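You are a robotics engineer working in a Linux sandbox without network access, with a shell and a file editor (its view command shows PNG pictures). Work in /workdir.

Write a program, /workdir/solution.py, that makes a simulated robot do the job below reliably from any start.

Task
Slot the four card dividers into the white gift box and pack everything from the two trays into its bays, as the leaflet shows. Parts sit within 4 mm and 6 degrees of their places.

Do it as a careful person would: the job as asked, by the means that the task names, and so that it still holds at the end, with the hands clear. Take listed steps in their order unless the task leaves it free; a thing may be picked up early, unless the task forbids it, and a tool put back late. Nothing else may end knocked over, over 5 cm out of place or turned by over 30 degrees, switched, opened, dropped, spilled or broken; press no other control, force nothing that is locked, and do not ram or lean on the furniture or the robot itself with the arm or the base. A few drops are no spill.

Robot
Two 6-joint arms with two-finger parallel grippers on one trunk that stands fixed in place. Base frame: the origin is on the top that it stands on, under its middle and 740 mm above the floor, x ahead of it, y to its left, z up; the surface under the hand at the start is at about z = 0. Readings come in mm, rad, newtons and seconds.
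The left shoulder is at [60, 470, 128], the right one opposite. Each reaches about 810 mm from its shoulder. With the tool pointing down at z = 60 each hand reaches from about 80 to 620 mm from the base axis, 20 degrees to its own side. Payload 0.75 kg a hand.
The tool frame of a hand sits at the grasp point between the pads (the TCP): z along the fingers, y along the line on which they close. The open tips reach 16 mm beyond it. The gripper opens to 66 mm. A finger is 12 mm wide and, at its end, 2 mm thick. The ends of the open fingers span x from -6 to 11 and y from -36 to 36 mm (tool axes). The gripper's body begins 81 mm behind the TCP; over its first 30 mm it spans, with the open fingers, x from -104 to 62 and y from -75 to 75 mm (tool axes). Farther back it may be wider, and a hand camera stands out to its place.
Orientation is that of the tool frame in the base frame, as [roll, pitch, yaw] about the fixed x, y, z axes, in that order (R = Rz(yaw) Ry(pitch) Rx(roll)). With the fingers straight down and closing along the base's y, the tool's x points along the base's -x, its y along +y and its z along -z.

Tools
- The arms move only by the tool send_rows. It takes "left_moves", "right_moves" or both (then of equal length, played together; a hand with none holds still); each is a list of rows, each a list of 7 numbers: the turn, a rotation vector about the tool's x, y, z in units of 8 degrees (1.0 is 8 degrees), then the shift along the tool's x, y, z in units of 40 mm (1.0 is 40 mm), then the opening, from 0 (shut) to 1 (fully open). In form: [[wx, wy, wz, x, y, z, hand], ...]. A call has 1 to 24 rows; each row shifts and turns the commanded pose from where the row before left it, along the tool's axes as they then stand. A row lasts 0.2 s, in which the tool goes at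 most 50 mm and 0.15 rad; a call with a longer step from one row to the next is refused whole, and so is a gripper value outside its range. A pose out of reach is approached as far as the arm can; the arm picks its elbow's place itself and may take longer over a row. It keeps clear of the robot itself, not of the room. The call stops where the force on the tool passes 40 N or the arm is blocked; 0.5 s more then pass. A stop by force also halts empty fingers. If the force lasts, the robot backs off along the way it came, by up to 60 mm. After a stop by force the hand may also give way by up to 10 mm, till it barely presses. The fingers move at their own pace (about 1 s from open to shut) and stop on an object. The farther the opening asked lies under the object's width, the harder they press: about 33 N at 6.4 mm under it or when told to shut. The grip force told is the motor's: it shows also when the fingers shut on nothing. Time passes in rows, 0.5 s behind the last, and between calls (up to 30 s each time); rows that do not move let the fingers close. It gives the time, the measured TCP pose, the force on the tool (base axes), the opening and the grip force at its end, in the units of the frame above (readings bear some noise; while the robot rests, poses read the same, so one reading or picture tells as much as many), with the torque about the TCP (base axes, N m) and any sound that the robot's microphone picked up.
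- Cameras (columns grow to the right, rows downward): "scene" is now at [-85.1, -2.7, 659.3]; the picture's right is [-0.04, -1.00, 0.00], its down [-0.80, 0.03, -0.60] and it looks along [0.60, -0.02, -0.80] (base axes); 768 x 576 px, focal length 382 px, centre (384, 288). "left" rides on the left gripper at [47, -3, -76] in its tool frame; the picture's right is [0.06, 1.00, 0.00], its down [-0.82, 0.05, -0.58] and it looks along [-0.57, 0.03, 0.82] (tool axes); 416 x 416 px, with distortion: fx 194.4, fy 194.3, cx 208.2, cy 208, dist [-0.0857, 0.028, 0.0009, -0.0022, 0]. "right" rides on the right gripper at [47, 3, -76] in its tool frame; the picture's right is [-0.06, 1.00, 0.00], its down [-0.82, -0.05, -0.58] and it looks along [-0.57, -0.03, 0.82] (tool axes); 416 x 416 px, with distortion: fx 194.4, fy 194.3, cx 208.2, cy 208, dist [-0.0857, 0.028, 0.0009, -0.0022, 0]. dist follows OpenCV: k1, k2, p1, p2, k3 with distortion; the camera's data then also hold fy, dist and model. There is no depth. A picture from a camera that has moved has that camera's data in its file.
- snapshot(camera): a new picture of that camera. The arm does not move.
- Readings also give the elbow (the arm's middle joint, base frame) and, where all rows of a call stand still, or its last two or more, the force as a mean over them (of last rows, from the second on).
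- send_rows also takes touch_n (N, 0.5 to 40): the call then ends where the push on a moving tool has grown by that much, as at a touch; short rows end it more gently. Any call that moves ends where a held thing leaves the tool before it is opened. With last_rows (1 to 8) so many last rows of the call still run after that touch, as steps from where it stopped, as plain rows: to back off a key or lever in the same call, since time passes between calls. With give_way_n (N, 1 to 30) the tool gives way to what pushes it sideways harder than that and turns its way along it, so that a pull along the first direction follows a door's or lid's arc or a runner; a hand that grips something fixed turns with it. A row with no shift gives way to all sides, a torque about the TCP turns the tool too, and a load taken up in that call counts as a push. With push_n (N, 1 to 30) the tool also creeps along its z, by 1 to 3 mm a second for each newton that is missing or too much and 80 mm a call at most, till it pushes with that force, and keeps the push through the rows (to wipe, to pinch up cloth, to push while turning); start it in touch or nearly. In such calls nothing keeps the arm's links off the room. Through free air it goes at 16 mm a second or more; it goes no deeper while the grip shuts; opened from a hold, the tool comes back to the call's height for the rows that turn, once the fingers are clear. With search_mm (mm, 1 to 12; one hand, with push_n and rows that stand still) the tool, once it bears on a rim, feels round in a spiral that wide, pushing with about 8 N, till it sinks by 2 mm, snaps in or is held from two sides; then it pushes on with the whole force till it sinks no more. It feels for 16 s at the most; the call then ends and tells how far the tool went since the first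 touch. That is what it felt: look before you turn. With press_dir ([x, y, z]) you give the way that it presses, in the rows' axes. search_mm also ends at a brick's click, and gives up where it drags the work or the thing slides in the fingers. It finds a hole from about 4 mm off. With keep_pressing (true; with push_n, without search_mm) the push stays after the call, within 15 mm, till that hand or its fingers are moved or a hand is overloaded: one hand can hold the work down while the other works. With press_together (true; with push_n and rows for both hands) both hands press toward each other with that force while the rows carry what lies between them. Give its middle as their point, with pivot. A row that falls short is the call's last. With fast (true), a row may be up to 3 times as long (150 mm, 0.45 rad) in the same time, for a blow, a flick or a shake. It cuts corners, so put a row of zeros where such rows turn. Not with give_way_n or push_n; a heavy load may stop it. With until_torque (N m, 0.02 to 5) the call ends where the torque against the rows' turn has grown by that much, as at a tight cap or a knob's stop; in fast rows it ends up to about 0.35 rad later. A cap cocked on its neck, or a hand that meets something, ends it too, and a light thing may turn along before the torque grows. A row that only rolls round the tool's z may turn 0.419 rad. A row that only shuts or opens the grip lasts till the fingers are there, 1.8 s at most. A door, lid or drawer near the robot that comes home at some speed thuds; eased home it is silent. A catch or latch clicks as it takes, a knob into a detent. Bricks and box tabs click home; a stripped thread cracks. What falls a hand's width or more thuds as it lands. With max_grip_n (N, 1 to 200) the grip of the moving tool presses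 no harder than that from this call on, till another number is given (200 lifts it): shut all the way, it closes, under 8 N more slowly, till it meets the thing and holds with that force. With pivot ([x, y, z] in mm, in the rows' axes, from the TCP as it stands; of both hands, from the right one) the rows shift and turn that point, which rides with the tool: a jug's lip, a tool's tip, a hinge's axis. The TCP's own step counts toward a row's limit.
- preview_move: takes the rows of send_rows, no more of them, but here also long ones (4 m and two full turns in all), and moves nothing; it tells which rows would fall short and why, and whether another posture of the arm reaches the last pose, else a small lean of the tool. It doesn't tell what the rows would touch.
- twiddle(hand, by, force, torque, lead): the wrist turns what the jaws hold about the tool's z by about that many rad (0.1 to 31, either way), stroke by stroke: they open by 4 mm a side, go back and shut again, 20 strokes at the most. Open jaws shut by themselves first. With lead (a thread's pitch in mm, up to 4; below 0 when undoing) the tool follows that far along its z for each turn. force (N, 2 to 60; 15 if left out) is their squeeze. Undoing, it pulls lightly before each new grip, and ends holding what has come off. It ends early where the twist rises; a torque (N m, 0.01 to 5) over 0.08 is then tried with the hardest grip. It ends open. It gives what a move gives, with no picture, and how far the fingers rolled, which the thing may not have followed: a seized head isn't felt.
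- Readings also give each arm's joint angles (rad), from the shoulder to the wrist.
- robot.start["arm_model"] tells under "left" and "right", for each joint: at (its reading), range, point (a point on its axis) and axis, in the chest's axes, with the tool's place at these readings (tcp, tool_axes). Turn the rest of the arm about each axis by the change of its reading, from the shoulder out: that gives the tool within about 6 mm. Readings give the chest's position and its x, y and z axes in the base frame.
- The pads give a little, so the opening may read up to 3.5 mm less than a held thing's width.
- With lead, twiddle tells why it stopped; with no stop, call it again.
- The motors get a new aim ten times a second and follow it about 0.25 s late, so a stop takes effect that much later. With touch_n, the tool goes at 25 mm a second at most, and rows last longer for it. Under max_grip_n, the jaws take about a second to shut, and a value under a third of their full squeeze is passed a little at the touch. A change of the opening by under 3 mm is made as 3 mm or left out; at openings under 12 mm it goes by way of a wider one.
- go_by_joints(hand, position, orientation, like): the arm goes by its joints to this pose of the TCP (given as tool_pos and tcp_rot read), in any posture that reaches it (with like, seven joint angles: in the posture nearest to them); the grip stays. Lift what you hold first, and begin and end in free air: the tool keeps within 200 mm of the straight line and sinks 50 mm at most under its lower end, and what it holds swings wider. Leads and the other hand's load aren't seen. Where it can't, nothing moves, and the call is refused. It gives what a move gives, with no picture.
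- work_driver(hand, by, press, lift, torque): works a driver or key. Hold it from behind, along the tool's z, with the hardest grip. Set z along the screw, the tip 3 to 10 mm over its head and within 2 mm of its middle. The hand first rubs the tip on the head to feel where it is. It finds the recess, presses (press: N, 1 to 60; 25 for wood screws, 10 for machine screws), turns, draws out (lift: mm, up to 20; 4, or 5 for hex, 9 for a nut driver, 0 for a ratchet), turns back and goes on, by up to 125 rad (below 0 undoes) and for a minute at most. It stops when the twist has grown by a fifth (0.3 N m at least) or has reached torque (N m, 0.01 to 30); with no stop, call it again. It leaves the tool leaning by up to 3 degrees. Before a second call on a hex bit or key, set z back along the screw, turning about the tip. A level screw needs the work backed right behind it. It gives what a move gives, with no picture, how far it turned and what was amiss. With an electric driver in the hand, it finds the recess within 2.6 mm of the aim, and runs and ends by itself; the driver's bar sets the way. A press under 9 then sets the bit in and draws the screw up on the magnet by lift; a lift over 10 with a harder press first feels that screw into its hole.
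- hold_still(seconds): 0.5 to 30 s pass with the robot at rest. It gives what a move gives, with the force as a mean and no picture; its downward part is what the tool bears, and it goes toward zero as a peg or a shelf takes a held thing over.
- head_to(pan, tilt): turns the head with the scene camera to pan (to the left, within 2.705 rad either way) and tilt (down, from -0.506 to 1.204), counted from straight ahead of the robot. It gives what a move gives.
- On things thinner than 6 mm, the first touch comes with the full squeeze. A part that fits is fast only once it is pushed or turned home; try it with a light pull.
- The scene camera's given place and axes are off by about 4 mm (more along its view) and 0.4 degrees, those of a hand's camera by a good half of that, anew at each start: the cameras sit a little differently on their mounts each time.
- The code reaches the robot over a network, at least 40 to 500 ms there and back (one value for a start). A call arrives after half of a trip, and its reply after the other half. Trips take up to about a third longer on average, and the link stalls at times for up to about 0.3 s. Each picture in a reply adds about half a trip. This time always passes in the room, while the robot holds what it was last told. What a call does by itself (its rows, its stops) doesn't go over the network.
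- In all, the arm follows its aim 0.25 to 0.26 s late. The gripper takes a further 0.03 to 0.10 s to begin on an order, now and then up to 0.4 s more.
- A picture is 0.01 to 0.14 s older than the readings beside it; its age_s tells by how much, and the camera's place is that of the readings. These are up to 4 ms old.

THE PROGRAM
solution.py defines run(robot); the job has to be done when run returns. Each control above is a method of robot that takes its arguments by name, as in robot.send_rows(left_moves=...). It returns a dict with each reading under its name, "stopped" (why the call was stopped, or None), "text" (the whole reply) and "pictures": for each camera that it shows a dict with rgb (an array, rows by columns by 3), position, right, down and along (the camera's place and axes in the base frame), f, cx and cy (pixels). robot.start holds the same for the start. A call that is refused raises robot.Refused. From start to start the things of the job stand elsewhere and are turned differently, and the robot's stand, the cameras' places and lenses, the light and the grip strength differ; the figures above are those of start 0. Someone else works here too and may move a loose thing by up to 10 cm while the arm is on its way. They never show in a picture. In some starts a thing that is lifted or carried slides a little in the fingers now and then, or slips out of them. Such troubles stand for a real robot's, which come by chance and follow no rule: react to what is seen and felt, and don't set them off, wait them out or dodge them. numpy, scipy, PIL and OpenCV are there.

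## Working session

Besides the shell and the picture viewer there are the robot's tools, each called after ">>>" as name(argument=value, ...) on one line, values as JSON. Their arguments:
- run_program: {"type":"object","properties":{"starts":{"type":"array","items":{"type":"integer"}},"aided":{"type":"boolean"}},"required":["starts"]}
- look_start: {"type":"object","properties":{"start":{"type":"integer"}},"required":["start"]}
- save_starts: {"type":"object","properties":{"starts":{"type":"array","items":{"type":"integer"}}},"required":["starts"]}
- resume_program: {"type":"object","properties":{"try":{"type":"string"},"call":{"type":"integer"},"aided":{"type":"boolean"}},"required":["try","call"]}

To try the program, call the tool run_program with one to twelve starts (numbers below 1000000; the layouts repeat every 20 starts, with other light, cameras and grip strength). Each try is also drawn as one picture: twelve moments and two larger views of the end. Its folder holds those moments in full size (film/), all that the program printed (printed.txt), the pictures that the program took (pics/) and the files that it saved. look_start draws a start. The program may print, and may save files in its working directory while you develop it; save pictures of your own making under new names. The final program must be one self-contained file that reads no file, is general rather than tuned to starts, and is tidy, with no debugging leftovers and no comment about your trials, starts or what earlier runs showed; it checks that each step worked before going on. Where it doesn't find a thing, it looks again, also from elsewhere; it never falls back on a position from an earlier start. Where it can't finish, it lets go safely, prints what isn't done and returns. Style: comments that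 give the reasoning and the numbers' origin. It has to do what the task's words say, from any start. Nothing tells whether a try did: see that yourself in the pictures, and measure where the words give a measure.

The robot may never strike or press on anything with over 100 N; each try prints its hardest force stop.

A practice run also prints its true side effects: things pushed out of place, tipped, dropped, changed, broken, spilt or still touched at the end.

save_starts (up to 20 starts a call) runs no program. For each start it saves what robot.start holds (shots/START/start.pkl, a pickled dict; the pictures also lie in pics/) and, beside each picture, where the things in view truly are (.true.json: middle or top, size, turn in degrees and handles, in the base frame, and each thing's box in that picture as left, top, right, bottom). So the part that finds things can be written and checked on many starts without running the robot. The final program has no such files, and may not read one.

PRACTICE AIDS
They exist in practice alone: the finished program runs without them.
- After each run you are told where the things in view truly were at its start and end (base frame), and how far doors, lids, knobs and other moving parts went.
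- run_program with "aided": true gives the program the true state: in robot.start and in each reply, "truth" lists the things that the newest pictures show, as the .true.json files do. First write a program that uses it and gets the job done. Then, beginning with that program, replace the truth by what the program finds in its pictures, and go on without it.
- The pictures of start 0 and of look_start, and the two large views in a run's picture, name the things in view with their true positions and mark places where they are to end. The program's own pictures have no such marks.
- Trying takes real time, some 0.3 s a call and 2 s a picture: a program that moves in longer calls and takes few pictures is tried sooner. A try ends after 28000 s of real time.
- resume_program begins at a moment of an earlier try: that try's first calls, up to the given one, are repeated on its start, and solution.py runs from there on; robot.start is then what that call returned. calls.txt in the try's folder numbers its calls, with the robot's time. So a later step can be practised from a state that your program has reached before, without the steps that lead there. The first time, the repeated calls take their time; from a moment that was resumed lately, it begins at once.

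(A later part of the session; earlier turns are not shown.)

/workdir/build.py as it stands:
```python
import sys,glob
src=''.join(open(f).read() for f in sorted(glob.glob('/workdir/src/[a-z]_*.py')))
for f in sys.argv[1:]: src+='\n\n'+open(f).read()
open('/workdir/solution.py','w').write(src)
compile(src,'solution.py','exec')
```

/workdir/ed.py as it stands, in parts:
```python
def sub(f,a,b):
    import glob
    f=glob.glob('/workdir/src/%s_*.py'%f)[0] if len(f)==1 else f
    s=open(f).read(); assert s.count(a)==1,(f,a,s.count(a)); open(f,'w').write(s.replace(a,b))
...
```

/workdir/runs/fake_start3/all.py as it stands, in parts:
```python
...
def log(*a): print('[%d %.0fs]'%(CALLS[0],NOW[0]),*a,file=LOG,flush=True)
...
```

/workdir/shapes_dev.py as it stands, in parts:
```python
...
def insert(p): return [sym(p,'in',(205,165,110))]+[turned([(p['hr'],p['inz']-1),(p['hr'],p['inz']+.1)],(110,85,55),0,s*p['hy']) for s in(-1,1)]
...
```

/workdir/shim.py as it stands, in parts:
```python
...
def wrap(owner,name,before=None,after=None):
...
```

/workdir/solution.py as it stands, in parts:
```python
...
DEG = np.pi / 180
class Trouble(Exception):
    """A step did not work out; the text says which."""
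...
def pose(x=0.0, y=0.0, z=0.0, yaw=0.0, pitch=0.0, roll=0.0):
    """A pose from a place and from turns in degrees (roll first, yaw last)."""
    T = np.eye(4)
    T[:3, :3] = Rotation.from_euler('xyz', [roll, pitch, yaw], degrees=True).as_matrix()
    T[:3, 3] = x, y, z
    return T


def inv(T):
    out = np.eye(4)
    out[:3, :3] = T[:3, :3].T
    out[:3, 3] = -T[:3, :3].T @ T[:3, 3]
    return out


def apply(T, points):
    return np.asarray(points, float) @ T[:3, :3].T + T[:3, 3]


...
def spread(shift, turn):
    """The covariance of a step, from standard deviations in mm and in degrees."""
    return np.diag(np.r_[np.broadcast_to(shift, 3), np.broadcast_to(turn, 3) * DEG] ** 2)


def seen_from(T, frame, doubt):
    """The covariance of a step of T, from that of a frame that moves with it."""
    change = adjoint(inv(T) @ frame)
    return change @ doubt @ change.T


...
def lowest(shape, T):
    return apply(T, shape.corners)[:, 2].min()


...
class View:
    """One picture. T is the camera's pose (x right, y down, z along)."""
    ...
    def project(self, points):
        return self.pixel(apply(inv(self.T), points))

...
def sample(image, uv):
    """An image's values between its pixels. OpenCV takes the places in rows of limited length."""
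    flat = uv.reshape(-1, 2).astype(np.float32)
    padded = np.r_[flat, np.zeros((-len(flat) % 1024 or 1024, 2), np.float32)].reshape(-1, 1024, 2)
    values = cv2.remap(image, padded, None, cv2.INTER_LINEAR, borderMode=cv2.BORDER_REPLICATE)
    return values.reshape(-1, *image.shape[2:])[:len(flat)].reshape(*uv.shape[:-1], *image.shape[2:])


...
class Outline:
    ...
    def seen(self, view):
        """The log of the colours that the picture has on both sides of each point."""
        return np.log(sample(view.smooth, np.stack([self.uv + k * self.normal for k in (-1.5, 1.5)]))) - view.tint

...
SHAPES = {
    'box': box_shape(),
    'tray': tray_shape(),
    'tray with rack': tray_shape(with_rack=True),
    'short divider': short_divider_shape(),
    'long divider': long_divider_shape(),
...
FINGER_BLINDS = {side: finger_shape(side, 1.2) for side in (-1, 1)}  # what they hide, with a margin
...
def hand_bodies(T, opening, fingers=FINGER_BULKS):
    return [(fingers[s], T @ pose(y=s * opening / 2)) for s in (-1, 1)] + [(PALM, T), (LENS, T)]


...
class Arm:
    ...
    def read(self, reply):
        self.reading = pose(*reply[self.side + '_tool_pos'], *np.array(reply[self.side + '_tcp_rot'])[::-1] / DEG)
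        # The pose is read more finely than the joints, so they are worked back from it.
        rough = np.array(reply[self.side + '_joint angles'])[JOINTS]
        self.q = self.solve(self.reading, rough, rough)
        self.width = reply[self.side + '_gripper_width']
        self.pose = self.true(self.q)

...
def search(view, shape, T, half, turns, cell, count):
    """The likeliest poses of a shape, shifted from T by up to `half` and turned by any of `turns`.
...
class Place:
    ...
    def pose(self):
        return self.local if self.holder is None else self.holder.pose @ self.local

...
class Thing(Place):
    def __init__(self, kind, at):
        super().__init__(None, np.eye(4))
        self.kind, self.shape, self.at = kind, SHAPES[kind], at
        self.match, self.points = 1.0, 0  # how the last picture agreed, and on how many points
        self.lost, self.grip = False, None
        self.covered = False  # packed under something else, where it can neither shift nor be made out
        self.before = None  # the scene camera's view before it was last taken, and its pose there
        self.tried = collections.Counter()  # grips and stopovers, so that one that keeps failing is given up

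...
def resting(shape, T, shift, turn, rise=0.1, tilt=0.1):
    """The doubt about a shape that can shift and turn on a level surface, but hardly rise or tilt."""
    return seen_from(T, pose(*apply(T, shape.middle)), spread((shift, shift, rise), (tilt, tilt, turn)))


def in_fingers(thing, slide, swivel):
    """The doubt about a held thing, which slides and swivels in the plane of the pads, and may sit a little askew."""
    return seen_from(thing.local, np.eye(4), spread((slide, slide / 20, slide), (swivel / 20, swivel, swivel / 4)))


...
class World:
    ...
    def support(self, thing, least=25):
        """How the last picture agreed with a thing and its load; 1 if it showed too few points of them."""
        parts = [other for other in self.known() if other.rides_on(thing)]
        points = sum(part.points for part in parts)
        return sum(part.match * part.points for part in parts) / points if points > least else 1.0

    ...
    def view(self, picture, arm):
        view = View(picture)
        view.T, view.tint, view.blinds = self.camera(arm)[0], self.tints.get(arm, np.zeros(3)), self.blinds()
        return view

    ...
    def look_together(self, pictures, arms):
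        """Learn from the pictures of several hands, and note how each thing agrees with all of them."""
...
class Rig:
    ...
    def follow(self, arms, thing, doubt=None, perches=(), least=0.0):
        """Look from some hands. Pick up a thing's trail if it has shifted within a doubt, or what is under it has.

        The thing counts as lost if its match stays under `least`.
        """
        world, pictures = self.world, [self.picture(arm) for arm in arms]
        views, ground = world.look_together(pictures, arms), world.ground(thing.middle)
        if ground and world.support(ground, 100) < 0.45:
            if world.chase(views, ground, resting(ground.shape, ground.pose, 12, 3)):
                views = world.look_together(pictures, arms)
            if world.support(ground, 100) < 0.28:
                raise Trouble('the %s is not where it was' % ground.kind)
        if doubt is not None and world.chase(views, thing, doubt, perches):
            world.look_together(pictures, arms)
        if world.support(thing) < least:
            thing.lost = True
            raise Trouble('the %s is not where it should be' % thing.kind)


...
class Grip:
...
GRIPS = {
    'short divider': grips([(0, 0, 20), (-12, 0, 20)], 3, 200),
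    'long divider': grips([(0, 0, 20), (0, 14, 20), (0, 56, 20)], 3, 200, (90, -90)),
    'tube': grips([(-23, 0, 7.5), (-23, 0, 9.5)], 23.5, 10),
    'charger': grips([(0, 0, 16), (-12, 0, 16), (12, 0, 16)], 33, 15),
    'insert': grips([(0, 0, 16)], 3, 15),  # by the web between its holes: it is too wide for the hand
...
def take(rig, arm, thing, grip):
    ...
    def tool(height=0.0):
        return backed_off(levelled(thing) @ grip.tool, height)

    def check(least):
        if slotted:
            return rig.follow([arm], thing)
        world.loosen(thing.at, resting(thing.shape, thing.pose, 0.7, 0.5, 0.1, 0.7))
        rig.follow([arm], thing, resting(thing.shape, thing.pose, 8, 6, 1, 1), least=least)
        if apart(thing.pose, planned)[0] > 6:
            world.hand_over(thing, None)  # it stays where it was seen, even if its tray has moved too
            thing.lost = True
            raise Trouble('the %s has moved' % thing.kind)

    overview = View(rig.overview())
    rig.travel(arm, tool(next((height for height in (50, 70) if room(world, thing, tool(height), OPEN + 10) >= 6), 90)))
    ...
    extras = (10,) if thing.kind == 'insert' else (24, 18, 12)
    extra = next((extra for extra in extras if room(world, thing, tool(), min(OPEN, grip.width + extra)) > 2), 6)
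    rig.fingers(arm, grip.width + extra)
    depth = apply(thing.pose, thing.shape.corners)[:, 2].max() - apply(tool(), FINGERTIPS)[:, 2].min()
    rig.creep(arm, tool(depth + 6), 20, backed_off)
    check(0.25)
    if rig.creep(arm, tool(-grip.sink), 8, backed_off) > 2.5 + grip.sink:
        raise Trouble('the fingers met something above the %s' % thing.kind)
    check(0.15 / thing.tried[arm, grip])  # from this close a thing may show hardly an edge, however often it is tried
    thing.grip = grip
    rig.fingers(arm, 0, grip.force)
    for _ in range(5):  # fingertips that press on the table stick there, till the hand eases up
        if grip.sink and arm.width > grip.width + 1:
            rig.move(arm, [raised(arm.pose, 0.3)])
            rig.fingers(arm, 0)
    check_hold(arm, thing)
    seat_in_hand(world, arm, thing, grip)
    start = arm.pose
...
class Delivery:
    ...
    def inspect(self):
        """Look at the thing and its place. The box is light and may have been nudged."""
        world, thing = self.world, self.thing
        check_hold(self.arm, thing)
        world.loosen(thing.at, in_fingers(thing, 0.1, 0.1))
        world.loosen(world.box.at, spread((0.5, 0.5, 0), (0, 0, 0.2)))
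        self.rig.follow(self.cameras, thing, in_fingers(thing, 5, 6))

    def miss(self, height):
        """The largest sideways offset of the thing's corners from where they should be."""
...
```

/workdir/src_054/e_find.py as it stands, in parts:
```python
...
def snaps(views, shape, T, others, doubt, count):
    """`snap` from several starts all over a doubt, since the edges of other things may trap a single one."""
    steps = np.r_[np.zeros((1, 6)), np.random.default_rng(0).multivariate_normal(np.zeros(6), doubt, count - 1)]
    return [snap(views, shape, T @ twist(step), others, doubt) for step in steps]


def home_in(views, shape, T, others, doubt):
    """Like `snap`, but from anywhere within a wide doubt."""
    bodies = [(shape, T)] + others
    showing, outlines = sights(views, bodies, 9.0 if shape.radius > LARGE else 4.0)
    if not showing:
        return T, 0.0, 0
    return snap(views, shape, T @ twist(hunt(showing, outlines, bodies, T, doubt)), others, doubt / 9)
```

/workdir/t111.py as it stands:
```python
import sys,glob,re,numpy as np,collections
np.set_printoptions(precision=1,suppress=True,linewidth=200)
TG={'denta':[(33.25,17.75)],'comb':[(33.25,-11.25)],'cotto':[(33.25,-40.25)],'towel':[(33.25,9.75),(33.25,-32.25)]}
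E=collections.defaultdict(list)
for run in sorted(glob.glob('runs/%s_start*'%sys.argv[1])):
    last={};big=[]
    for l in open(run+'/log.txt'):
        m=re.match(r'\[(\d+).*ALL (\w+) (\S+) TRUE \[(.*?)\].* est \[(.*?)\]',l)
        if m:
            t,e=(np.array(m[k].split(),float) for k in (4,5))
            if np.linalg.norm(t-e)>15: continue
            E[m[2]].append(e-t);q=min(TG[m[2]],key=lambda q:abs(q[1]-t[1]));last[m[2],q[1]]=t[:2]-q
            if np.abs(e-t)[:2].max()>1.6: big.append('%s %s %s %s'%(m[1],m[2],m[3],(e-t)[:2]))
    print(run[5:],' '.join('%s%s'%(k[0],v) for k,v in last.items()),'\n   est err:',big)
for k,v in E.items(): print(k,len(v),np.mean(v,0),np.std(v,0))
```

```bash
cd /workdir; export OMP_NUM_THREADS=1 OPENBLAS_NUM_THREADS=1; sed -n 118,128p src/e_find.py; python3 - <<'E'
from ed import sub
s=open('src/e_find.py').read()
s+='''

def label_print(view, T, margin=0):
    """The print on a bottle's label, unrolled to a column per degree and rid of shading, with a margin in degrees."""
    turn, z = np.meshgrid(np.arange(-55 - margin, 56 + margin) * DEG, np.arange(20 - margin / 7, 37 + margin / 7, 0.5))
    points = apply(T, np.stack([-14.2 * np.cos(turn), -14.2 * np.sin(turn), z], -1))
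    grey = np.log(sample(view.smooth, view.project(points))).mean(2)
    return (cv2.GaussianBlur(grey, (0, 1), 1) - cv2.GaussianBlur(grey, (0, 1), 5))[:, 20:-20]


def label_spin(view, T, before):
    """By how many degrees a bottle has spun since its print was seen. A pixel spans about 3, so less counts as none."""
    margin = 14
    matches = cv2.matchTemplate(label_print(view, T, margin), before, cv2.TM_CCOEFF_NORMED).max(0)
    spin = matches.argmax() - margin
    return spin if matches.max() > 0.6 and 3 <= abs(spin) < margin else 0
'''
open('src/e_find.py','w').write(s)
sub('g',"""        The thing counts as lost if its match stays under `least`.
""","""        The thing counts as lost if its match stays under `least`. Gives the last hand's view.
""")
sub('g',"""            world.look_together(pictures, arms)
        if world.support(thing) < least:
            thing.lost = True
            raise Trouble('the %s is not where it should be' % thing.kind)
""","""            views = world.look_together(pictures, arms)
        if world.support(thing) < least:
            thing.lost = True
            raise Trouble('the %s is not where it should be' % thing.kind)
        return views[-1]
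""")
sub('j',"""        rig.follow([arm], thing, resting(thing.shape, thing.pose, 8, 6, 1, 1), least=least)
""","""        view = rig.follow([arm], thing, resting(thing.shape, thing.pose, 8, 6, 1, 1), least=least)
""")
sub('j',"""            raise Trouble('the %s has moved' % thing.kind)
""","""            raise Trouble('the %s has moved' % thing.kind)
        return view
""")
sub('j',"""    check(0.15 / thing.tried[arm, grip])  # from this close a thing may show hardly an edge, however often it is tried
""","""    # From this close a thing may show hardly an edge, however often it is tried.
    close_up = check(0.15 / thing.tried[arm, grip])
    if thing.kind == 'bottle' and thing.label is None:
        thing.label = label_print(close_up, thing.pose)
""")
sub('j',"""        self.rig.follow(self.cameras, thing, in_fingers(thing, 5, 6))

    def miss""","""        view = self.rig.follow(self.cameras, thing, in_fingers(thing, 5, 6))
        # A round cap can spin between the pads, which only the label shows, until the insert hides it.
        if thing.label is not None and self.snug and lowest(*thing.body) > 30:
            thing.local = thing.local @ pose(yaw=label_spin(view, thing.pose, thing.label))

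    def miss""")
sub('f',"""        self.tried = collections.Counter()""","""        self.label = None  # a bottle's print, as it was seen before the first grip
        self.tried = collections.Counter()""")
E
python3 build.py; python3 t106.py; cp solution.py /tmp/cand.py; cp solution_055.py solution.py; cat > t125.py <<'E'
import sys,glob,os,json,pickle,itertools
sys.path.insert(0,'/tmp')
from cand import *
def load(f):
    d=json.load(open(f[:-4]+'.json'));d['rgb']=cv2.imread(f)[...,::-1].copy();return View(d)
num=lambda s:int(os.path.basename(s).split('_')[0]);sh=SHAPES['bottle']
mount=pose(47,3,-76);mount[:3,:3]=Rotation.from_matrix(np.array([[-0.06,1,0],[-0.82,-0.05,-0.58],[-0.57,-0.03,0.82]]).T).as_matrix()
for run,s,a,b,true in (('054',95,1311,1435,10),('054',93,1433,1490,5),('055',102,1471,1528,5),('055',103,1299,1367,-4),('055',103,1367,1435,-6),('055',108,1333,1390,6),('055',108,1390,1448,-1),('055',109,1229,1285,0)):
    fs=[f for f in sorted(glob.glob('runs/%s_start%d/pics/*_right.png'%(run,s)),key=num) if a<num(f)<b][2:-2];row=[];ref=None;L=None
    for f in fs:
        v=load(f);v.tint=np.zeros(3);tool=v.T@inv(mount);v.blinds=hand_bodies(tool,44 if ref is None else 19,FINGER_BLINDS)
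        T0=tool@(inv(GRIPS['bottle'][0].tool) if L is None else L);dbt=seen_from(T0,tool,spread((3,3,1),(2,4,0.01)))
        T,m,p=max([home_in([v],sh,T0,[],dbt)]+snaps([v],sh,T0,[],dbt,12),key=lambda r:r[1]);L=inv(tool)@T
        if ref is None: ref=label_print(v,T);continue
        M=cv2.matchTemplate(label_print(v,T,14),ref,cv2.TM_CCOEFF_NORMED).max(0);row.append('%d/%.2f'%(M.argmax()-14,M.max()))
    print(s,'true end',true,'|',' '.join(row))
D=pickle.load(open('labels.pkl','rb'));n=bad=0
for k,g in [(k,[d for d in g if d['arm']=='right']) for k,g in itertools.groupby(D,lambda d:(d['run'],d['k']))]:
    if len(g)<5 or g[2]['tilt']>5 or abs(g[2]['spin'])>20: continue
    for d in g: d['v']=View(dict(d['pic'],rgb=cv2.imdecode(d['pic']['rgb'],1)));d['v'].T=d['cam']
    ref=label_print(g[2]['v'],g[2]['T']);held=[d for d in g if d['own'] and d['T'][2,3]>30];c=0;row=[]
    for d in held: c+=label_spin(d['v'],d['T']@pose(yaw=c),ref);row.append(round(c-d['spin']))
    if max(map(abs,row))>2: print(k,row)
    for d in held:
        for y in (-90,-60,-40,-25,25,40,60,90): n+=1;bad+=label_spin(d['v'],d['T']@pose(yaw=y),ref)!=0
print('false',bad,n)
E
python3 t125.py
```

```text
    steps = np.r_[np.zeros((1, 6)), np.random.default_rng(0).multivariate_normal(np.zeros(6), doubt, count - 1)]
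    return [snap(views, shape, T @ twist(step), others, doubt) for step in steps]


def home_in(views, shape, T, others, doubt):
    """Like `snap`, but from anywhere within a wide doubt."""
    bodies = [(shape, T)] + others
    showing, outlines = sights(views, bodies, 9.0 if shape.radius > LARGE else 4.0)
    if not showing:
        return T, 0.0, 0
    return snap(views, shape, T @ twist(hunt(showing, outlines, bodies, T, doubt)), others, doubt / 9)
95 true end 10 | 6/0.80 6/0.74 3/0.70 7/0.74 8/0.78 7/0.74 7/0.79 7/0.78 7/0.22 -5/0.24 14/0.27 14/0.10 9/0.19 14/0.14 14/0.20 -7/0.30 -4/0.14 9/0.30
93 true end 5 | 5/0.81 3/0.72 4/0.82 6/0.76 5/0.63
102 true end 5 | 4/0.61 4/0.21 5/0.20 5/0.34 3/0.27
103 true end -4 | -1/0.32 11/0.28 12/0.27 0/0.33 1/0.25 -7/0.39 14/0.26
103 true end -6 | -4/0.23 0/0.30 -1/0.14 -4/0.41 1/0.15 -8/0.30 -10/0.39
108 true end 6 | -2/0.35 11/0.26 10/0.22 10/0.18 -7/0.23
108 true end -1 | -1/0.71 -2/0.77 -2/0.71 -1/0.53 -2/0.69 -3/0.59
109 true end 0 | 2/0.89 2/0.89 1/0.74 1/0.92 2/0.88
('runs/053_start936', 2) [-4, -4, -3, -3]
('runs/053_start937', 3) [3, 3, 3, 3]
('runs/053_start941', 1) [0, -3, -3, -3, -3]
('runs/053_start941', 2) [1, -3, -3, -3]
('runs/050_start82', 2) [-3, -3, -4, -4, -3]
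('runs/050_start930', 1) [-2, -3, -3, -3]
false 0 808
```

```bash
cd /workdir; rm -f v/a.png; python3 - <<'E'
import glob,os,cv2,numpy as np
num=lambda s:int(os.path.basename(s).split('_')[0]);ims=[]
for run,s,a,b in (('055',102,1471,1528),('055',103,1299,1367),('055',103,1367,1435),('055',108,1333,1390)):
    fs=[f for f in sorted(glob.glob('runs/%s_start%d/pics/*_right.png'%(run,s)),key=num) if a<num(f)<b]
    for f in (fs[2],fs[3],fs[5]):
        im=cv2.imread(f)[::-1,::-1][195:315,183:233];im=cv2.resize(im,None,fx=2.6,fy=2.6,interpolation=cv2.INTER_CUBIC);cv2.putText(im,'%d/%d'%(s,num(f)),(2,14),0,0.5,(255,255,0),1);ims.append(im)
cv2.imwrite('v/a.png',np.hstack(ims))
E
```

```text
(no output)
```

View /workdir/v/a.png

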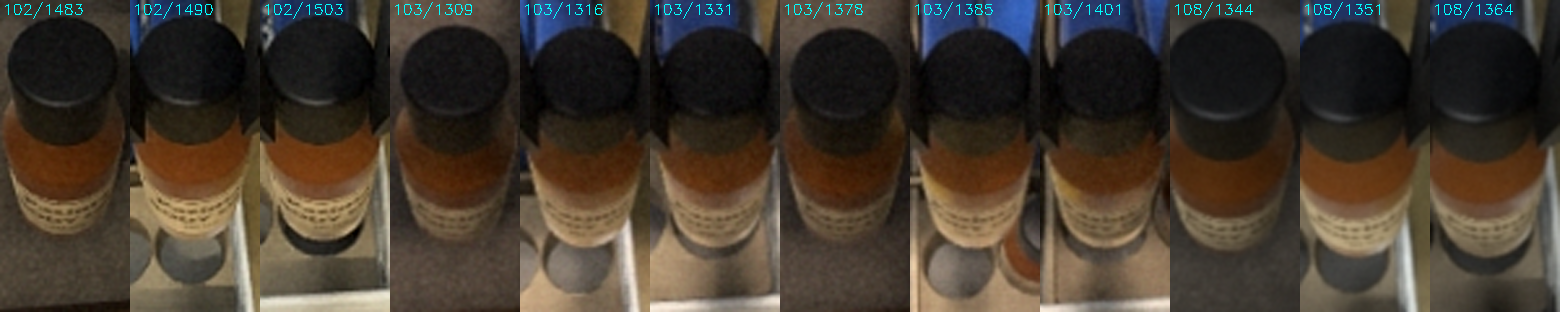

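```bash
cd /workdir; export OMP_NUM_THREADS=1 OPENBLAS_NUM_THREADS=1; sed -i 's#20 - margin / 7, 37 + margin / 7#20 - margin / 2, 37 + margin / 2#' src/e_find.py; python3 build.py; cp solution.py /tmp/cand.py; cp solution_055.py solution.py; python3 t125.py
```

```text
95 true end 10 | 6/0.84 6/0.80 3/0.76 7/0.78 7/0.80 7/0.81 7/0.80 7/0.78 8/0.33 -5/0.24 14/0.27 13/0.17 8/0.36 -11/0.19 14/0.23 -7/0.33 -14/0.28 11/0.38
93 true end 5 | 5/0.81 3/0.76 4/0.83 6/0.78 4/0.73
102 true end 5 | 4/0.61 14/0.26 14/0.24 -6/0.35 14/0.29
103 true end -4 | -1/0.32 -12/0.31 12/0.27 2/0.34 1/0.25 -7/0.44 0/0.31
103 true end -6 | -4/0.32 -1/0.35 3/0.24 -4/0.41 1/0.19 -7/0.46 -10/0.39
108 true end 6 | 3/0.51 11/0.27 10/0.23 12/0.26 4/0.27
108 true end -1 | -1/0.72 -2/0.77 -2/0.72 -1/0.66 -2/0.72 -3/0.59
109 true end 0 | 2/0.89 2/0.89 1/0.85 1/0.92 2/0.88
('runs/053_start936', 2) [-4, -4, -3, -3]
('runs/053_start937', 3) [3, 3, 3, 3]
('runs/053_start941', 1) [0, -3, -3, -3, -3]
('runs/053_start941', 2) [1, -3, -3, -3]
('runs/050_start82', 2) [-3, -3, -4, -4, -3]
('runs/050_start930', 1) [-2, -3, -3, -3]
false 0 808
```

```bash
cd /workdir; export OMP_NUM_THREADS=1 OPENBLAS_NUM_THREADS=1; cat > spin.py <<'E'
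def _spin_after(r,s,view,T,before):
    M=cv2.matchTemplate(label_print(view,T,14),before,cv2.TM_CCOEFF_NORMED);i,j=np.unravel_index(M.argmax(),M.shape);log('SPIN',r,'peak',j-14,'dz',i/2-7,'%.2f'%M.max())
wrap(None,'label_spin',None,_spin_after)
E
python3 build.py shim.py spin.py; python3 -c "import ast;ast.parse(open('solution.py').read())"
```

```text
(no output)
```

>>> run_program(starts=[95,102,103,108], aided=true)

```text
start 95: the program ran to its end; ended at 2400 s after 1538 calls; force stops 0; side effects: none; picture: runs/056_start95/film.png
truly, at the start (base frame, mm): white gift box middle [314.0, -81.0, 31.0], turned -88.0 degrees; short divider middle [436.0, 250.0, 22.0], turned -92.0 degrees; short divider middle [404.0, 252.0, 22.0], turned -92.0 degrees; short divider middle [372.0, 253.0, 22.0], turned -92.0 degrees; long divider middle [469.0, 249.0, 22.0], turned -92.0 degrees; bottle insert middle [250.0, 170.0, 19.0], turned -92.0 degrees; gift bottle middle [250.0, -424.0, 46.0], turned -90.0 degrees; gift bottle middle [250.0, -484.0, 46.0], turned -90.0 degrees; spare battery middle [285.0, 365.0, 36.0], turned -92.0 degrees; travel charger middle [316.0, 247.0, 16.0], turned -92.0 degrees; cream gift tube middle [420.0, -271.0, 18.0], turned -90.0 degrees; spare battery middle [282.0, 307.0, 36.0], turned -92.0 degrees; travel charger middle [252.0, 250.0, 16.0], turned -92.0 degrees; cream gift tube middle [420.0, -335.0, 18.0], turned -90.0 degrees; coiled cable middle [316.0, 167.0, 13.0], turned -2.0 degrees; tea carton middle [322.0, -454.0, 19.0], turned 0.0 degrees
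truly, at the end (base frame, mm): white gift box middle [310.0, -75.0, 31.0], turned -88.0 degrees; short divider middle [308.0, 5.0, 22.0], turned 2.0 degrees; short divider middle [309.0, -41.0, 22.0], turned 2.0 degrees; short divider middle [312.0, -132.0, 22.0], turned 2.0 degrees; long divider middle [283.0, -76.0, 22.0], turned -88.0 degrees; bottle insert middle [253.0, -170.0, 19.0], turned -88.0 degrees; gift bottle middle [254.0, -186.0, 46.0], turned -88.0 degrees; gift bottle middle [253.0, -154.0, 46.0], turned -88.0 degrees; spare battery middle [346.0, -150.0, 36.0], turned -88.0 degrees; travel charger middle [246.0, 27.0, 16.0], turned -86.0 degrees; cream gift tube middle [339.0, 29.0, 18.0], turned -88.0 degrees; spare battery middle [348.0, -182.0, 36.0], turned -88.0 degrees; travel charger middle [247.0, -20.0, 16.0], turned -88.0 degrees; cream gift tube middle [340.0, -15.0, 18.0], turned -89.0 degrees; coiled cable middle [250.0, -68.0, 13.0], turned -87.0 degrees; tea carton middle [251.0, -108.0, 19.0], turned -88.0 degrees

start 102: the program ran to its end; ended at 2466 s after 1417 calls; force stops 0; side effects: none; picture: runs/056_start102/film.png
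truly, at the start (base frame, mm): white gift box middle [323.0, -42.0, 31.0], turned -90.0 degrees; short divider middle [433.0, 265.0, 22.0], turned -87.0 degrees; short divider middle [401.0, 263.0, 22.0], turned -87.0 degrees; short divider middle [369.0, 261.0, 22.0], turned -87.0 degrees; long divider middle [465.0, 266.0, 22.0], turned -87.0 degrees; bottle insert middle [255.0, 168.0, 19.0], turned -87.0 degrees; gift bottle middle [252.0, -422.0, 46.0], turned -91.0 degrees; gift bottle middle [251.0, -482.0, 46.0], turned -91.0 degrees; spare battery middle [272.0, 365.0, 36.0], turned -87.0 degrees; travel charger middle [313.0, 251.0, 16.0], turned -87.0 degrees; cream gift tube middle [425.0, -272.0, 18.0], turned -91.0 degrees; spare battery middle [275.0, 307.0, 36.0], turned -87.0 degrees; travel charger middle [249.0, 248.0, 16.0], turned -87.0 degrees; cream gift tube middle [424.0, -336.0, 18.0], turned -91.0 degrees; coiled cable middle [321.0, 171.0, 13.0], turned 3.0 degrees; tea carton middle [323.0, -453.0, 19.0], turned -1.0 degrees
truly, at the end (base frame, mm): white gift box middle [318.0, -41.0, 31.0], turned -90.0 degrees; short divider middle [317.0, 39.0, 22.0], turned 0.0 degrees; short divider middle [318.0, -7.0, 22.0], turned 0.0 degrees; short divider middle [318.0, -98.0, 22.0], turned 0.0 degrees; long divider middle [291.0, -41.0, 22.0], turned -90.0 degrees; bottle insert middle [258.0, -134.0, 19.0], turned -91.0 degrees; gift bottle middle [257.0, -149.0, 46.0], turned -90.0 degrees; gift bottle middle [258.0, -118.0, 46.0], turned -90.0 degrees; spare battery middle [350.0, -118.0, 36.0], turned -90.0 degrees; travel charger middle [257.0, 63.0, 16.0], turned -89.0 degrees; cream gift tube middle [350.0, 65.0, 18.0], turned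 -89.0 degrees; spare battery middle [352.0, -149.0, 36.0], turned -90.0 degrees; travel charger middle [258.0, 17.0, 16.0], turned -90.0 degrees; cream gift tube middle [350.0, 17.0, 18.0], turned -91.0 degrees; coiled cable middle [258.0, -32.0, 13.0], turned -89.0 degrees; tea carton middle [256.0, -72.0, 19.0], turned -90.0 degrees

start 103: the program ran to its end; ended at 2938 s after 1453 calls; force stops 0; side effects: none; picture: runs/056_start103/film.png
truly, at the start (base frame, mm): white gift box middle [339.0, -73.0, 31.0], turned -95.0 degrees; short divider middle [437.0, 267.0, 22.0], turned -92.0 degrees; short divider middle [405.0, 268.0, 22.0], turned -92.0 degrees; short divider middle [373.0, 269.0, 22.0], turned -92.0 degrees; long divider middle [470.0, 266.0, 22.0], turned -92.0 degrees; bottle insert middle [252.0, 185.0, 19.0], turned -92.0 degrees; gift bottle middle [254.0, -425.0, 46.0], turned -91.0 degrees; gift bottle middle [254.0, -485.0, 46.0], turned -91.0 degrees; spare battery middle [284.0, 380.0, 36.0], turned -92.0 degrees; travel charger middle [317.0, 263.0, 16.0], turned -92.0 degrees; cream gift tube middle [427.0, -274.0, 18.0], turned -91.0 degrees; spare battery middle [283.0, 322.0, 36.0], turned -92.0 degrees; travel charger middle [253.0, 265.0, 16.0], turned -92.0 degrees; cream gift tube middle [426.0, -338.0, 18.0], turned -91.0 degrees; coiled cable middle [318.0, 183.0, 13.0], turned -2.0 degrees; tea carton middle [326.0, -455.0, 19.0], turned -1.0 degrees
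truly, at the end (base frame, mm): white gift box middle [335.0, -66.0, 31.0], turned -96.0 degrees; short divider middle [343.0, 15.0, 22.0], turned -6.0 degrees; short divider middle [338.0, -31.0, 22.0], turned -6.0 degrees; short divider middle [329.0, -122.0, 22.0], turned -6.0 degrees; long divider middle [308.0, -63.0, 22.0], turned -95.0 degrees; bottle insert middle [266.0, -152.0, 19.0], turned -98.0 degrees; gift bottle middle [263.0, -167.0, 46.0], turned -93.0 degrees; gift bottle middle [269.0, -136.0, 46.0], turned -95.0 degrees; spare battery middle [360.0, -146.0, 36.0], turned -96.0 degrees; travel charger middle [284.0, 44.0, 16.0], turned -94.0 degrees; cream gift tube middle [376.0, 36.0, 18.0], turned -97.0 degrees; spare battery middle [357.0, -177.0, 36.0], turned -96.0 degrees; travel charger middle [278.0, -2.0, 16.0], turned -97.0 degrees; cream gift tube middle [372.0, -10.0, 18.0], turned -95.0 degrees; coiled cable middle [276.0, -52.0, 13.0], turned -93.0 degrees; tea carton middle [270.0, -91.0, 19.0], turned -97.0 degrees

start 108: the program ran to its end; ended at 2523 s after 1419 calls; force stops 0; side effects: none; picture: runs/056_start108/film.png
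truly, at the start (base frame, mm): white gift box middle [321.0, -40.0, 31.0], turned -90.0 degrees; short divider middle [440.0, 265.0, 22.0], turned -90.0 degrees; short divider middle [408.0, 265.0, 22.0], turned -90.0 degrees; short divider middle [376.0, 265.0, 22.0], turned -90.0 degrees; long divider middle [473.0, 265.0, 22.0], turned -90.0 degrees; bottle insert middle [258.0, 177.0, 19.0], turned -90.0 degrees; gift bottle middle [251.0, -391.0, 46.0], turned -91.0 degrees; gift bottle middle [250.0, -451.0, 46.0], turned -91.0 degrees; spare battery middle [284.0, 373.0, 36.0], turned -90.0 degrees; travel charger middle [320.0, 257.0, 16.0], turned -90.0 degrees; cream gift tube middle [424.0, -241.0, 18.0], turned -91.0 degrees; spare battery middle [284.0, 315.0, 36.0], turned -90.0 degrees; travel charger middle [256.0, 257.0, 16.0], turned -90.0 degrees; cream gift tube middle [423.0, -305.0, 18.0], turned -91.0 degrees; coiled cable middle [324.0, 177.0, 13.0], turned 0.0 degrees; tea carton middle [323.0, -422.0, 19.0], turned -1.0 degrees
truly, at the end (base frame, mm): white gift box middle [318.0, -29.0, 31.0], turned -90.0 degrees; short divider middle [318.0, 51.0, 22.0], turned 0.0 degrees; short divider middle [318.0, 5.0, 22.0], turned 0.0 degrees; short divider middle [318.0, -86.0, 22.0], turned 0.0 degrees; long divider middle [290.0, -29.0, 22.0], turned -90.0 degrees; bottle insert middle [258.0, -122.0, 19.0], turned -91.0 degrees; gift bottle middle [258.0, -138.0, 46.0], turned -89.0 degrees; gift bottle middle [258.0, -107.0, 46.0], turned -90.0 degrees; spare battery middle [350.0, -105.0, 36.0], turned -90.0 degrees; travel charger middle [255.0, 75.0, 16.0], turned -89.0 degrees; cream gift tube middle [350.0, 75.0, 18.0], turned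 -93.0 degrees; spare battery middle [351.0, -137.0, 36.0], turned -90.0 degrees; travel charger middle [257.0, 28.0, 16.0], turned -90.0 degrees; cream gift tube middle [350.0, 30.0, 18.0], turned -90.0 degrees; coiled cable middle [256.0, -20.0, 13.0], turned -89.0 degrees; tea carton middle [257.0, -61.0, 19.0], turned -90.0 degrees
```

```bash
cd /workdir; export OMP_NUM_THREADS=1 OPENBLAS_NUM_THREADS=1; grep -c "development shim" solution.py; ls -d runs/05[5-9]* | tr '\n' ' '; echo; python3 ev.py 056; python3 t111.py 056 | grep start; grep TROUBLE runs/056_start*/log.txt | cut -c6-150
python3 - <<'E'
import glob,re
for run in sorted(glob.glob('runs/056_start*')):
    row=[];on=False
    for l in open(run+'/log.txt'):
        if 'take bottle' in l: on=True;row.append('\n   |')
        m=re.search(r'follow bottl.* yaw (-?\d+) tilt (\d+)',l)
        if on and m: row.append('y'+m[1])
        m=re.search(r'SPIN (-?\d+) peak (-?\d+) dz (\S+) (\S+)',l)
        if m: row.append('[%s p%s z%s %s]'%m.groups())
    print(run[5:],' '.join(row))
E
```

```text
1
runs/055_start100 runs/055_start101 runs/055_start102 runs/055_start103 runs/055_start104 runs/055_start105 runs/055_start106 runs/055_start107 runs/055_start108 runs/055_start109 runs/056_start102 runs/056_start103 runs/056_start108 runs/056_start95 
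056_start95 worst 2.4 ins(1.5,-0.9) bot(2.1,-0.9) bot(1.9,-1.0) bat(2.1,0.3) chg(-0.8,-1.4 3°) chg(-0.9,-1.3) tube(-1.7,-1.6) tube(-1.8,1.5) cab(0.9,-1.5)
056_start102 worst 2.2 bat(-1.6,-0.9) tea(-1.4,1.8)
056_start103 worst 2.7 bot(2.0,0.3) chg(-2.3,0.2) tube(-2.6,0.7) tube(-2.0,1.6) cab(0.7,-1.9 3°) tea(-1.4,1.2)
056_start108 worst 2.1 chg(-2.0,-0.7) tube(-1.0,-1.0 -3°) tube(-1.1,1.1)
056_start102  
056_start103  
056_start108  
056_start95  
056_start102/log.txt:[607 1050s] TROUBLE the insert is not where it should be
056_start103/log.txt:[1254 2542s] TROUBLE the right arm was stopped: stopped in row 5 (right hand): the held thing left the tool; the commanded p
056_start95/log.txt:[857 1336s] TROUBLE the comb is not where it should be
056_start95/log.txt:[1220 1888s] TROUBLE the left arm was stopped: stopped in row 3 (left hand): the held thing left the tool; the commanded pose
056_start102 
   | y-1 y-1 y-1 y0 [0 p-2 z-0.5 0.81] y0 [0 p-2 z0.5 0.78] y0 [0 p-2 z0.5 0.76] y0 [0 p-2 z0.5 0.73] y0 y0 y0 
   | y-1 y-1 y-1 y0 [0 p1 z-0.5 0.88] y0 [0 p1 z-0.5 0.85] y0 [0 p1 z0.5 0.85] y0 [0 p0 z1.0 0.80] y0 y0 y0
056_start103 
   | y4 y4 y4 y0 [0 p-1 z-2.0 0.81] y0 [0 p-2 z-3.0 0.76] y1 [0 p-2 z-3.0 0.79] y0 [-3 p-3 z-4.0 0.75] y3 [0 p0 z-4.0 0.75] y3 y4 y2 
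   | y4 y4 y4 y0 [0 p0 z1.5 0.78] y0 [0 p0 z2.0 0.81] y0 [0 p1 z2.0 0.63] y0 [0 p0 z2.5 0.76] y0 [0 p0 z2.0 0.72] y0 y0 y0
056_start108 
   | y-1 y-1 y-1 y-5 [-6 p-6 z1.0 0.85] y1 [0 p0 z1.5 0.82] y0 [0 p-1 z1.5 0.79] y0 [0 p0 z1.5 0.79] y0 y0 y0 
   | y-1 y-1 y-1 y0 [0 p1 z1.5 0.79] y0 [0 p0 z1.0 0.78] y0 [0 p0 z1.0 0.79] y0 [0 p0 z1.5 0.80] y0 y0 y0
056_start95 
   | y-1 y-1 y-1 y0 [0 p0 z2.5 0.87] y0 [0 p0 z3.0 0.85] y0 [0 p1 z3.5 0.84] y0 [0 p1 z3.5 0.81] y0 y0 y0 
   | y-1 y-1 y-1 y0 [0 p0 z1.5 0.87] y0 [0 p0 z1.5 0.84] y0 [0 p0 z2.0 0.84] y0 [0 p0 z2.0 0.81] y0 [0 p0 z2.0 0.81] y0 y0 y0
```

```bash
cd /workdir; export OMP_NUM_THREADS=1 OPENBLAS_NUM_THREADS=1; python3 build.py; python3 t106.py; python3 -c "import solution; print('imports', callable(solution.run))"; grep -n -i -E "truth|shim|debug|[^_]open\(|np\.load|savez|imwrite|pickle" solution.py; awk 'length>120' solution.py | wc -l; diff solution_055.py solution.py; cp solution.py solution_057.py; rm -rf src_057; cp -r src src_057; head -24 solution.py
```

```text
imports True
0
919a920,935
> def label_print(view, T, margin=0):
>     """The print on a bottle's label, unrolled to a column per degree and rid of shading, with a margin in degrees."""
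>     turn, z = np.meshgrid(np.arange(-55 - margin, 56 + margin) * DEG, np.arange(20 - margin / 2, 37 + margin / 2, 0.5))
>     points = apply(T, np.stack([-14.2 * np.cos(turn), -14.2 * np.sin(turn), z], -1))
>     grey = np.log(sample(view.smooth, view.project(points))).mean(2)
>     return (cv2.GaussianBlur(grey, (0, 1), 1) - cv2.GaussianBlur(grey, (0, 1), 5))[:, 20:-20]
> 
> 
> def label_spin(view, T, before):
>     """By how many degrees a bottle has spun since its print was seen. A pixel spans about 3, so less counts as none."""
>     margin = 14
>     matches = cv2.matchTemplate(label_print(view, T, margin), before, cv2.TM_CCOEFF_NORMED).max(0)
>     spin = matches.argmax() - margin
>     return spin if matches.max() > 0.6 and 3 <= abs(spin) < margin else 0
> 
> 
945a962
>         self.label = None  # a bottle's print, as it was seen before the first grip
1386c1403
<         The thing counts as lost if its match stays under `least`.
---
>         The thing counts as lost if its match stays under `least`. Gives the last hand's view.
1396c1413
<             world.look_together(pictures, arms)
---
>             views = world.look_together(pictures, arms)
1399a1417
>         return views[-1]
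2067c2085
<         rig.follow([arm], thing, resting(thing.shape, thing.pose, 8, 6, 1, 1), least=least)
---
>         view = rig.follow([arm], thing, resting(thing.shape, thing.pose, 8, 6, 1, 1), least=least)
2071a2090
>         return view
2089c2108,2111
<     check(0.15 / thing.tried[arm, grip])  # from this close a thing may show hardly an edge, however often it is tried
---
>     # From this close a thing may show hardly an edge, however often it is tried.
>     close_up = check(0.15 / thing.tried[arm, grip])
>     if thing.kind == 'bottle' and thing.label is None:
>         thing.label = label_print(close_up, thing.pose)
2198c2220,2223
<         self.rig.follow(self.cameras, thing, in_fingers(thing, 5, 6))
---
>         view = self.rig.follow(self.cameras, thing, in_fingers(thing, 5, 6))
>         # A round cap can spin between the pads, which only the label shows, until the insert hides it.
>         if thing.label is not None and self.snug and lowest(*thing.body) > 30:
>             thing.local = thing.local @ pose(yaw=label_spin(view, thing.pose, thing.label))
"""Slot four dividers into the gift box and pack the kit from both trays into its bays, as the leaflet shows.

The arms are soft and misread by several degrees, while the slots leave about a millimetre of play.
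So nothing is done by the readings alone:

- Each thing is modelled by a few convex solids. One Kalman filter holds their poses together with
  the errors of the arms and the cameras, and every picture refines it by the edges that it shows.
- Hand, grip and lean are chosen by reach and by the room that the fingers have at both ends of the way.
- A thing is taken and lowered in stages, with a look at each; over the box the other hand watches too.
- After any trouble (a thing moved, slid, fell or caught), the hands withdraw, the scene is surveyed
  anew, and the work goes on from how things then stand.

Lengths are in mm; angles are in degrees, but those of joints and of small steps in rad.
"""
import collections
import copy
import itertools

import cv2
import numpy as np
from scipy.linalg import block_diag
from scipy.spatial import ConvexHull, KDTree
from scipy.spatial.transform import Rotation
```

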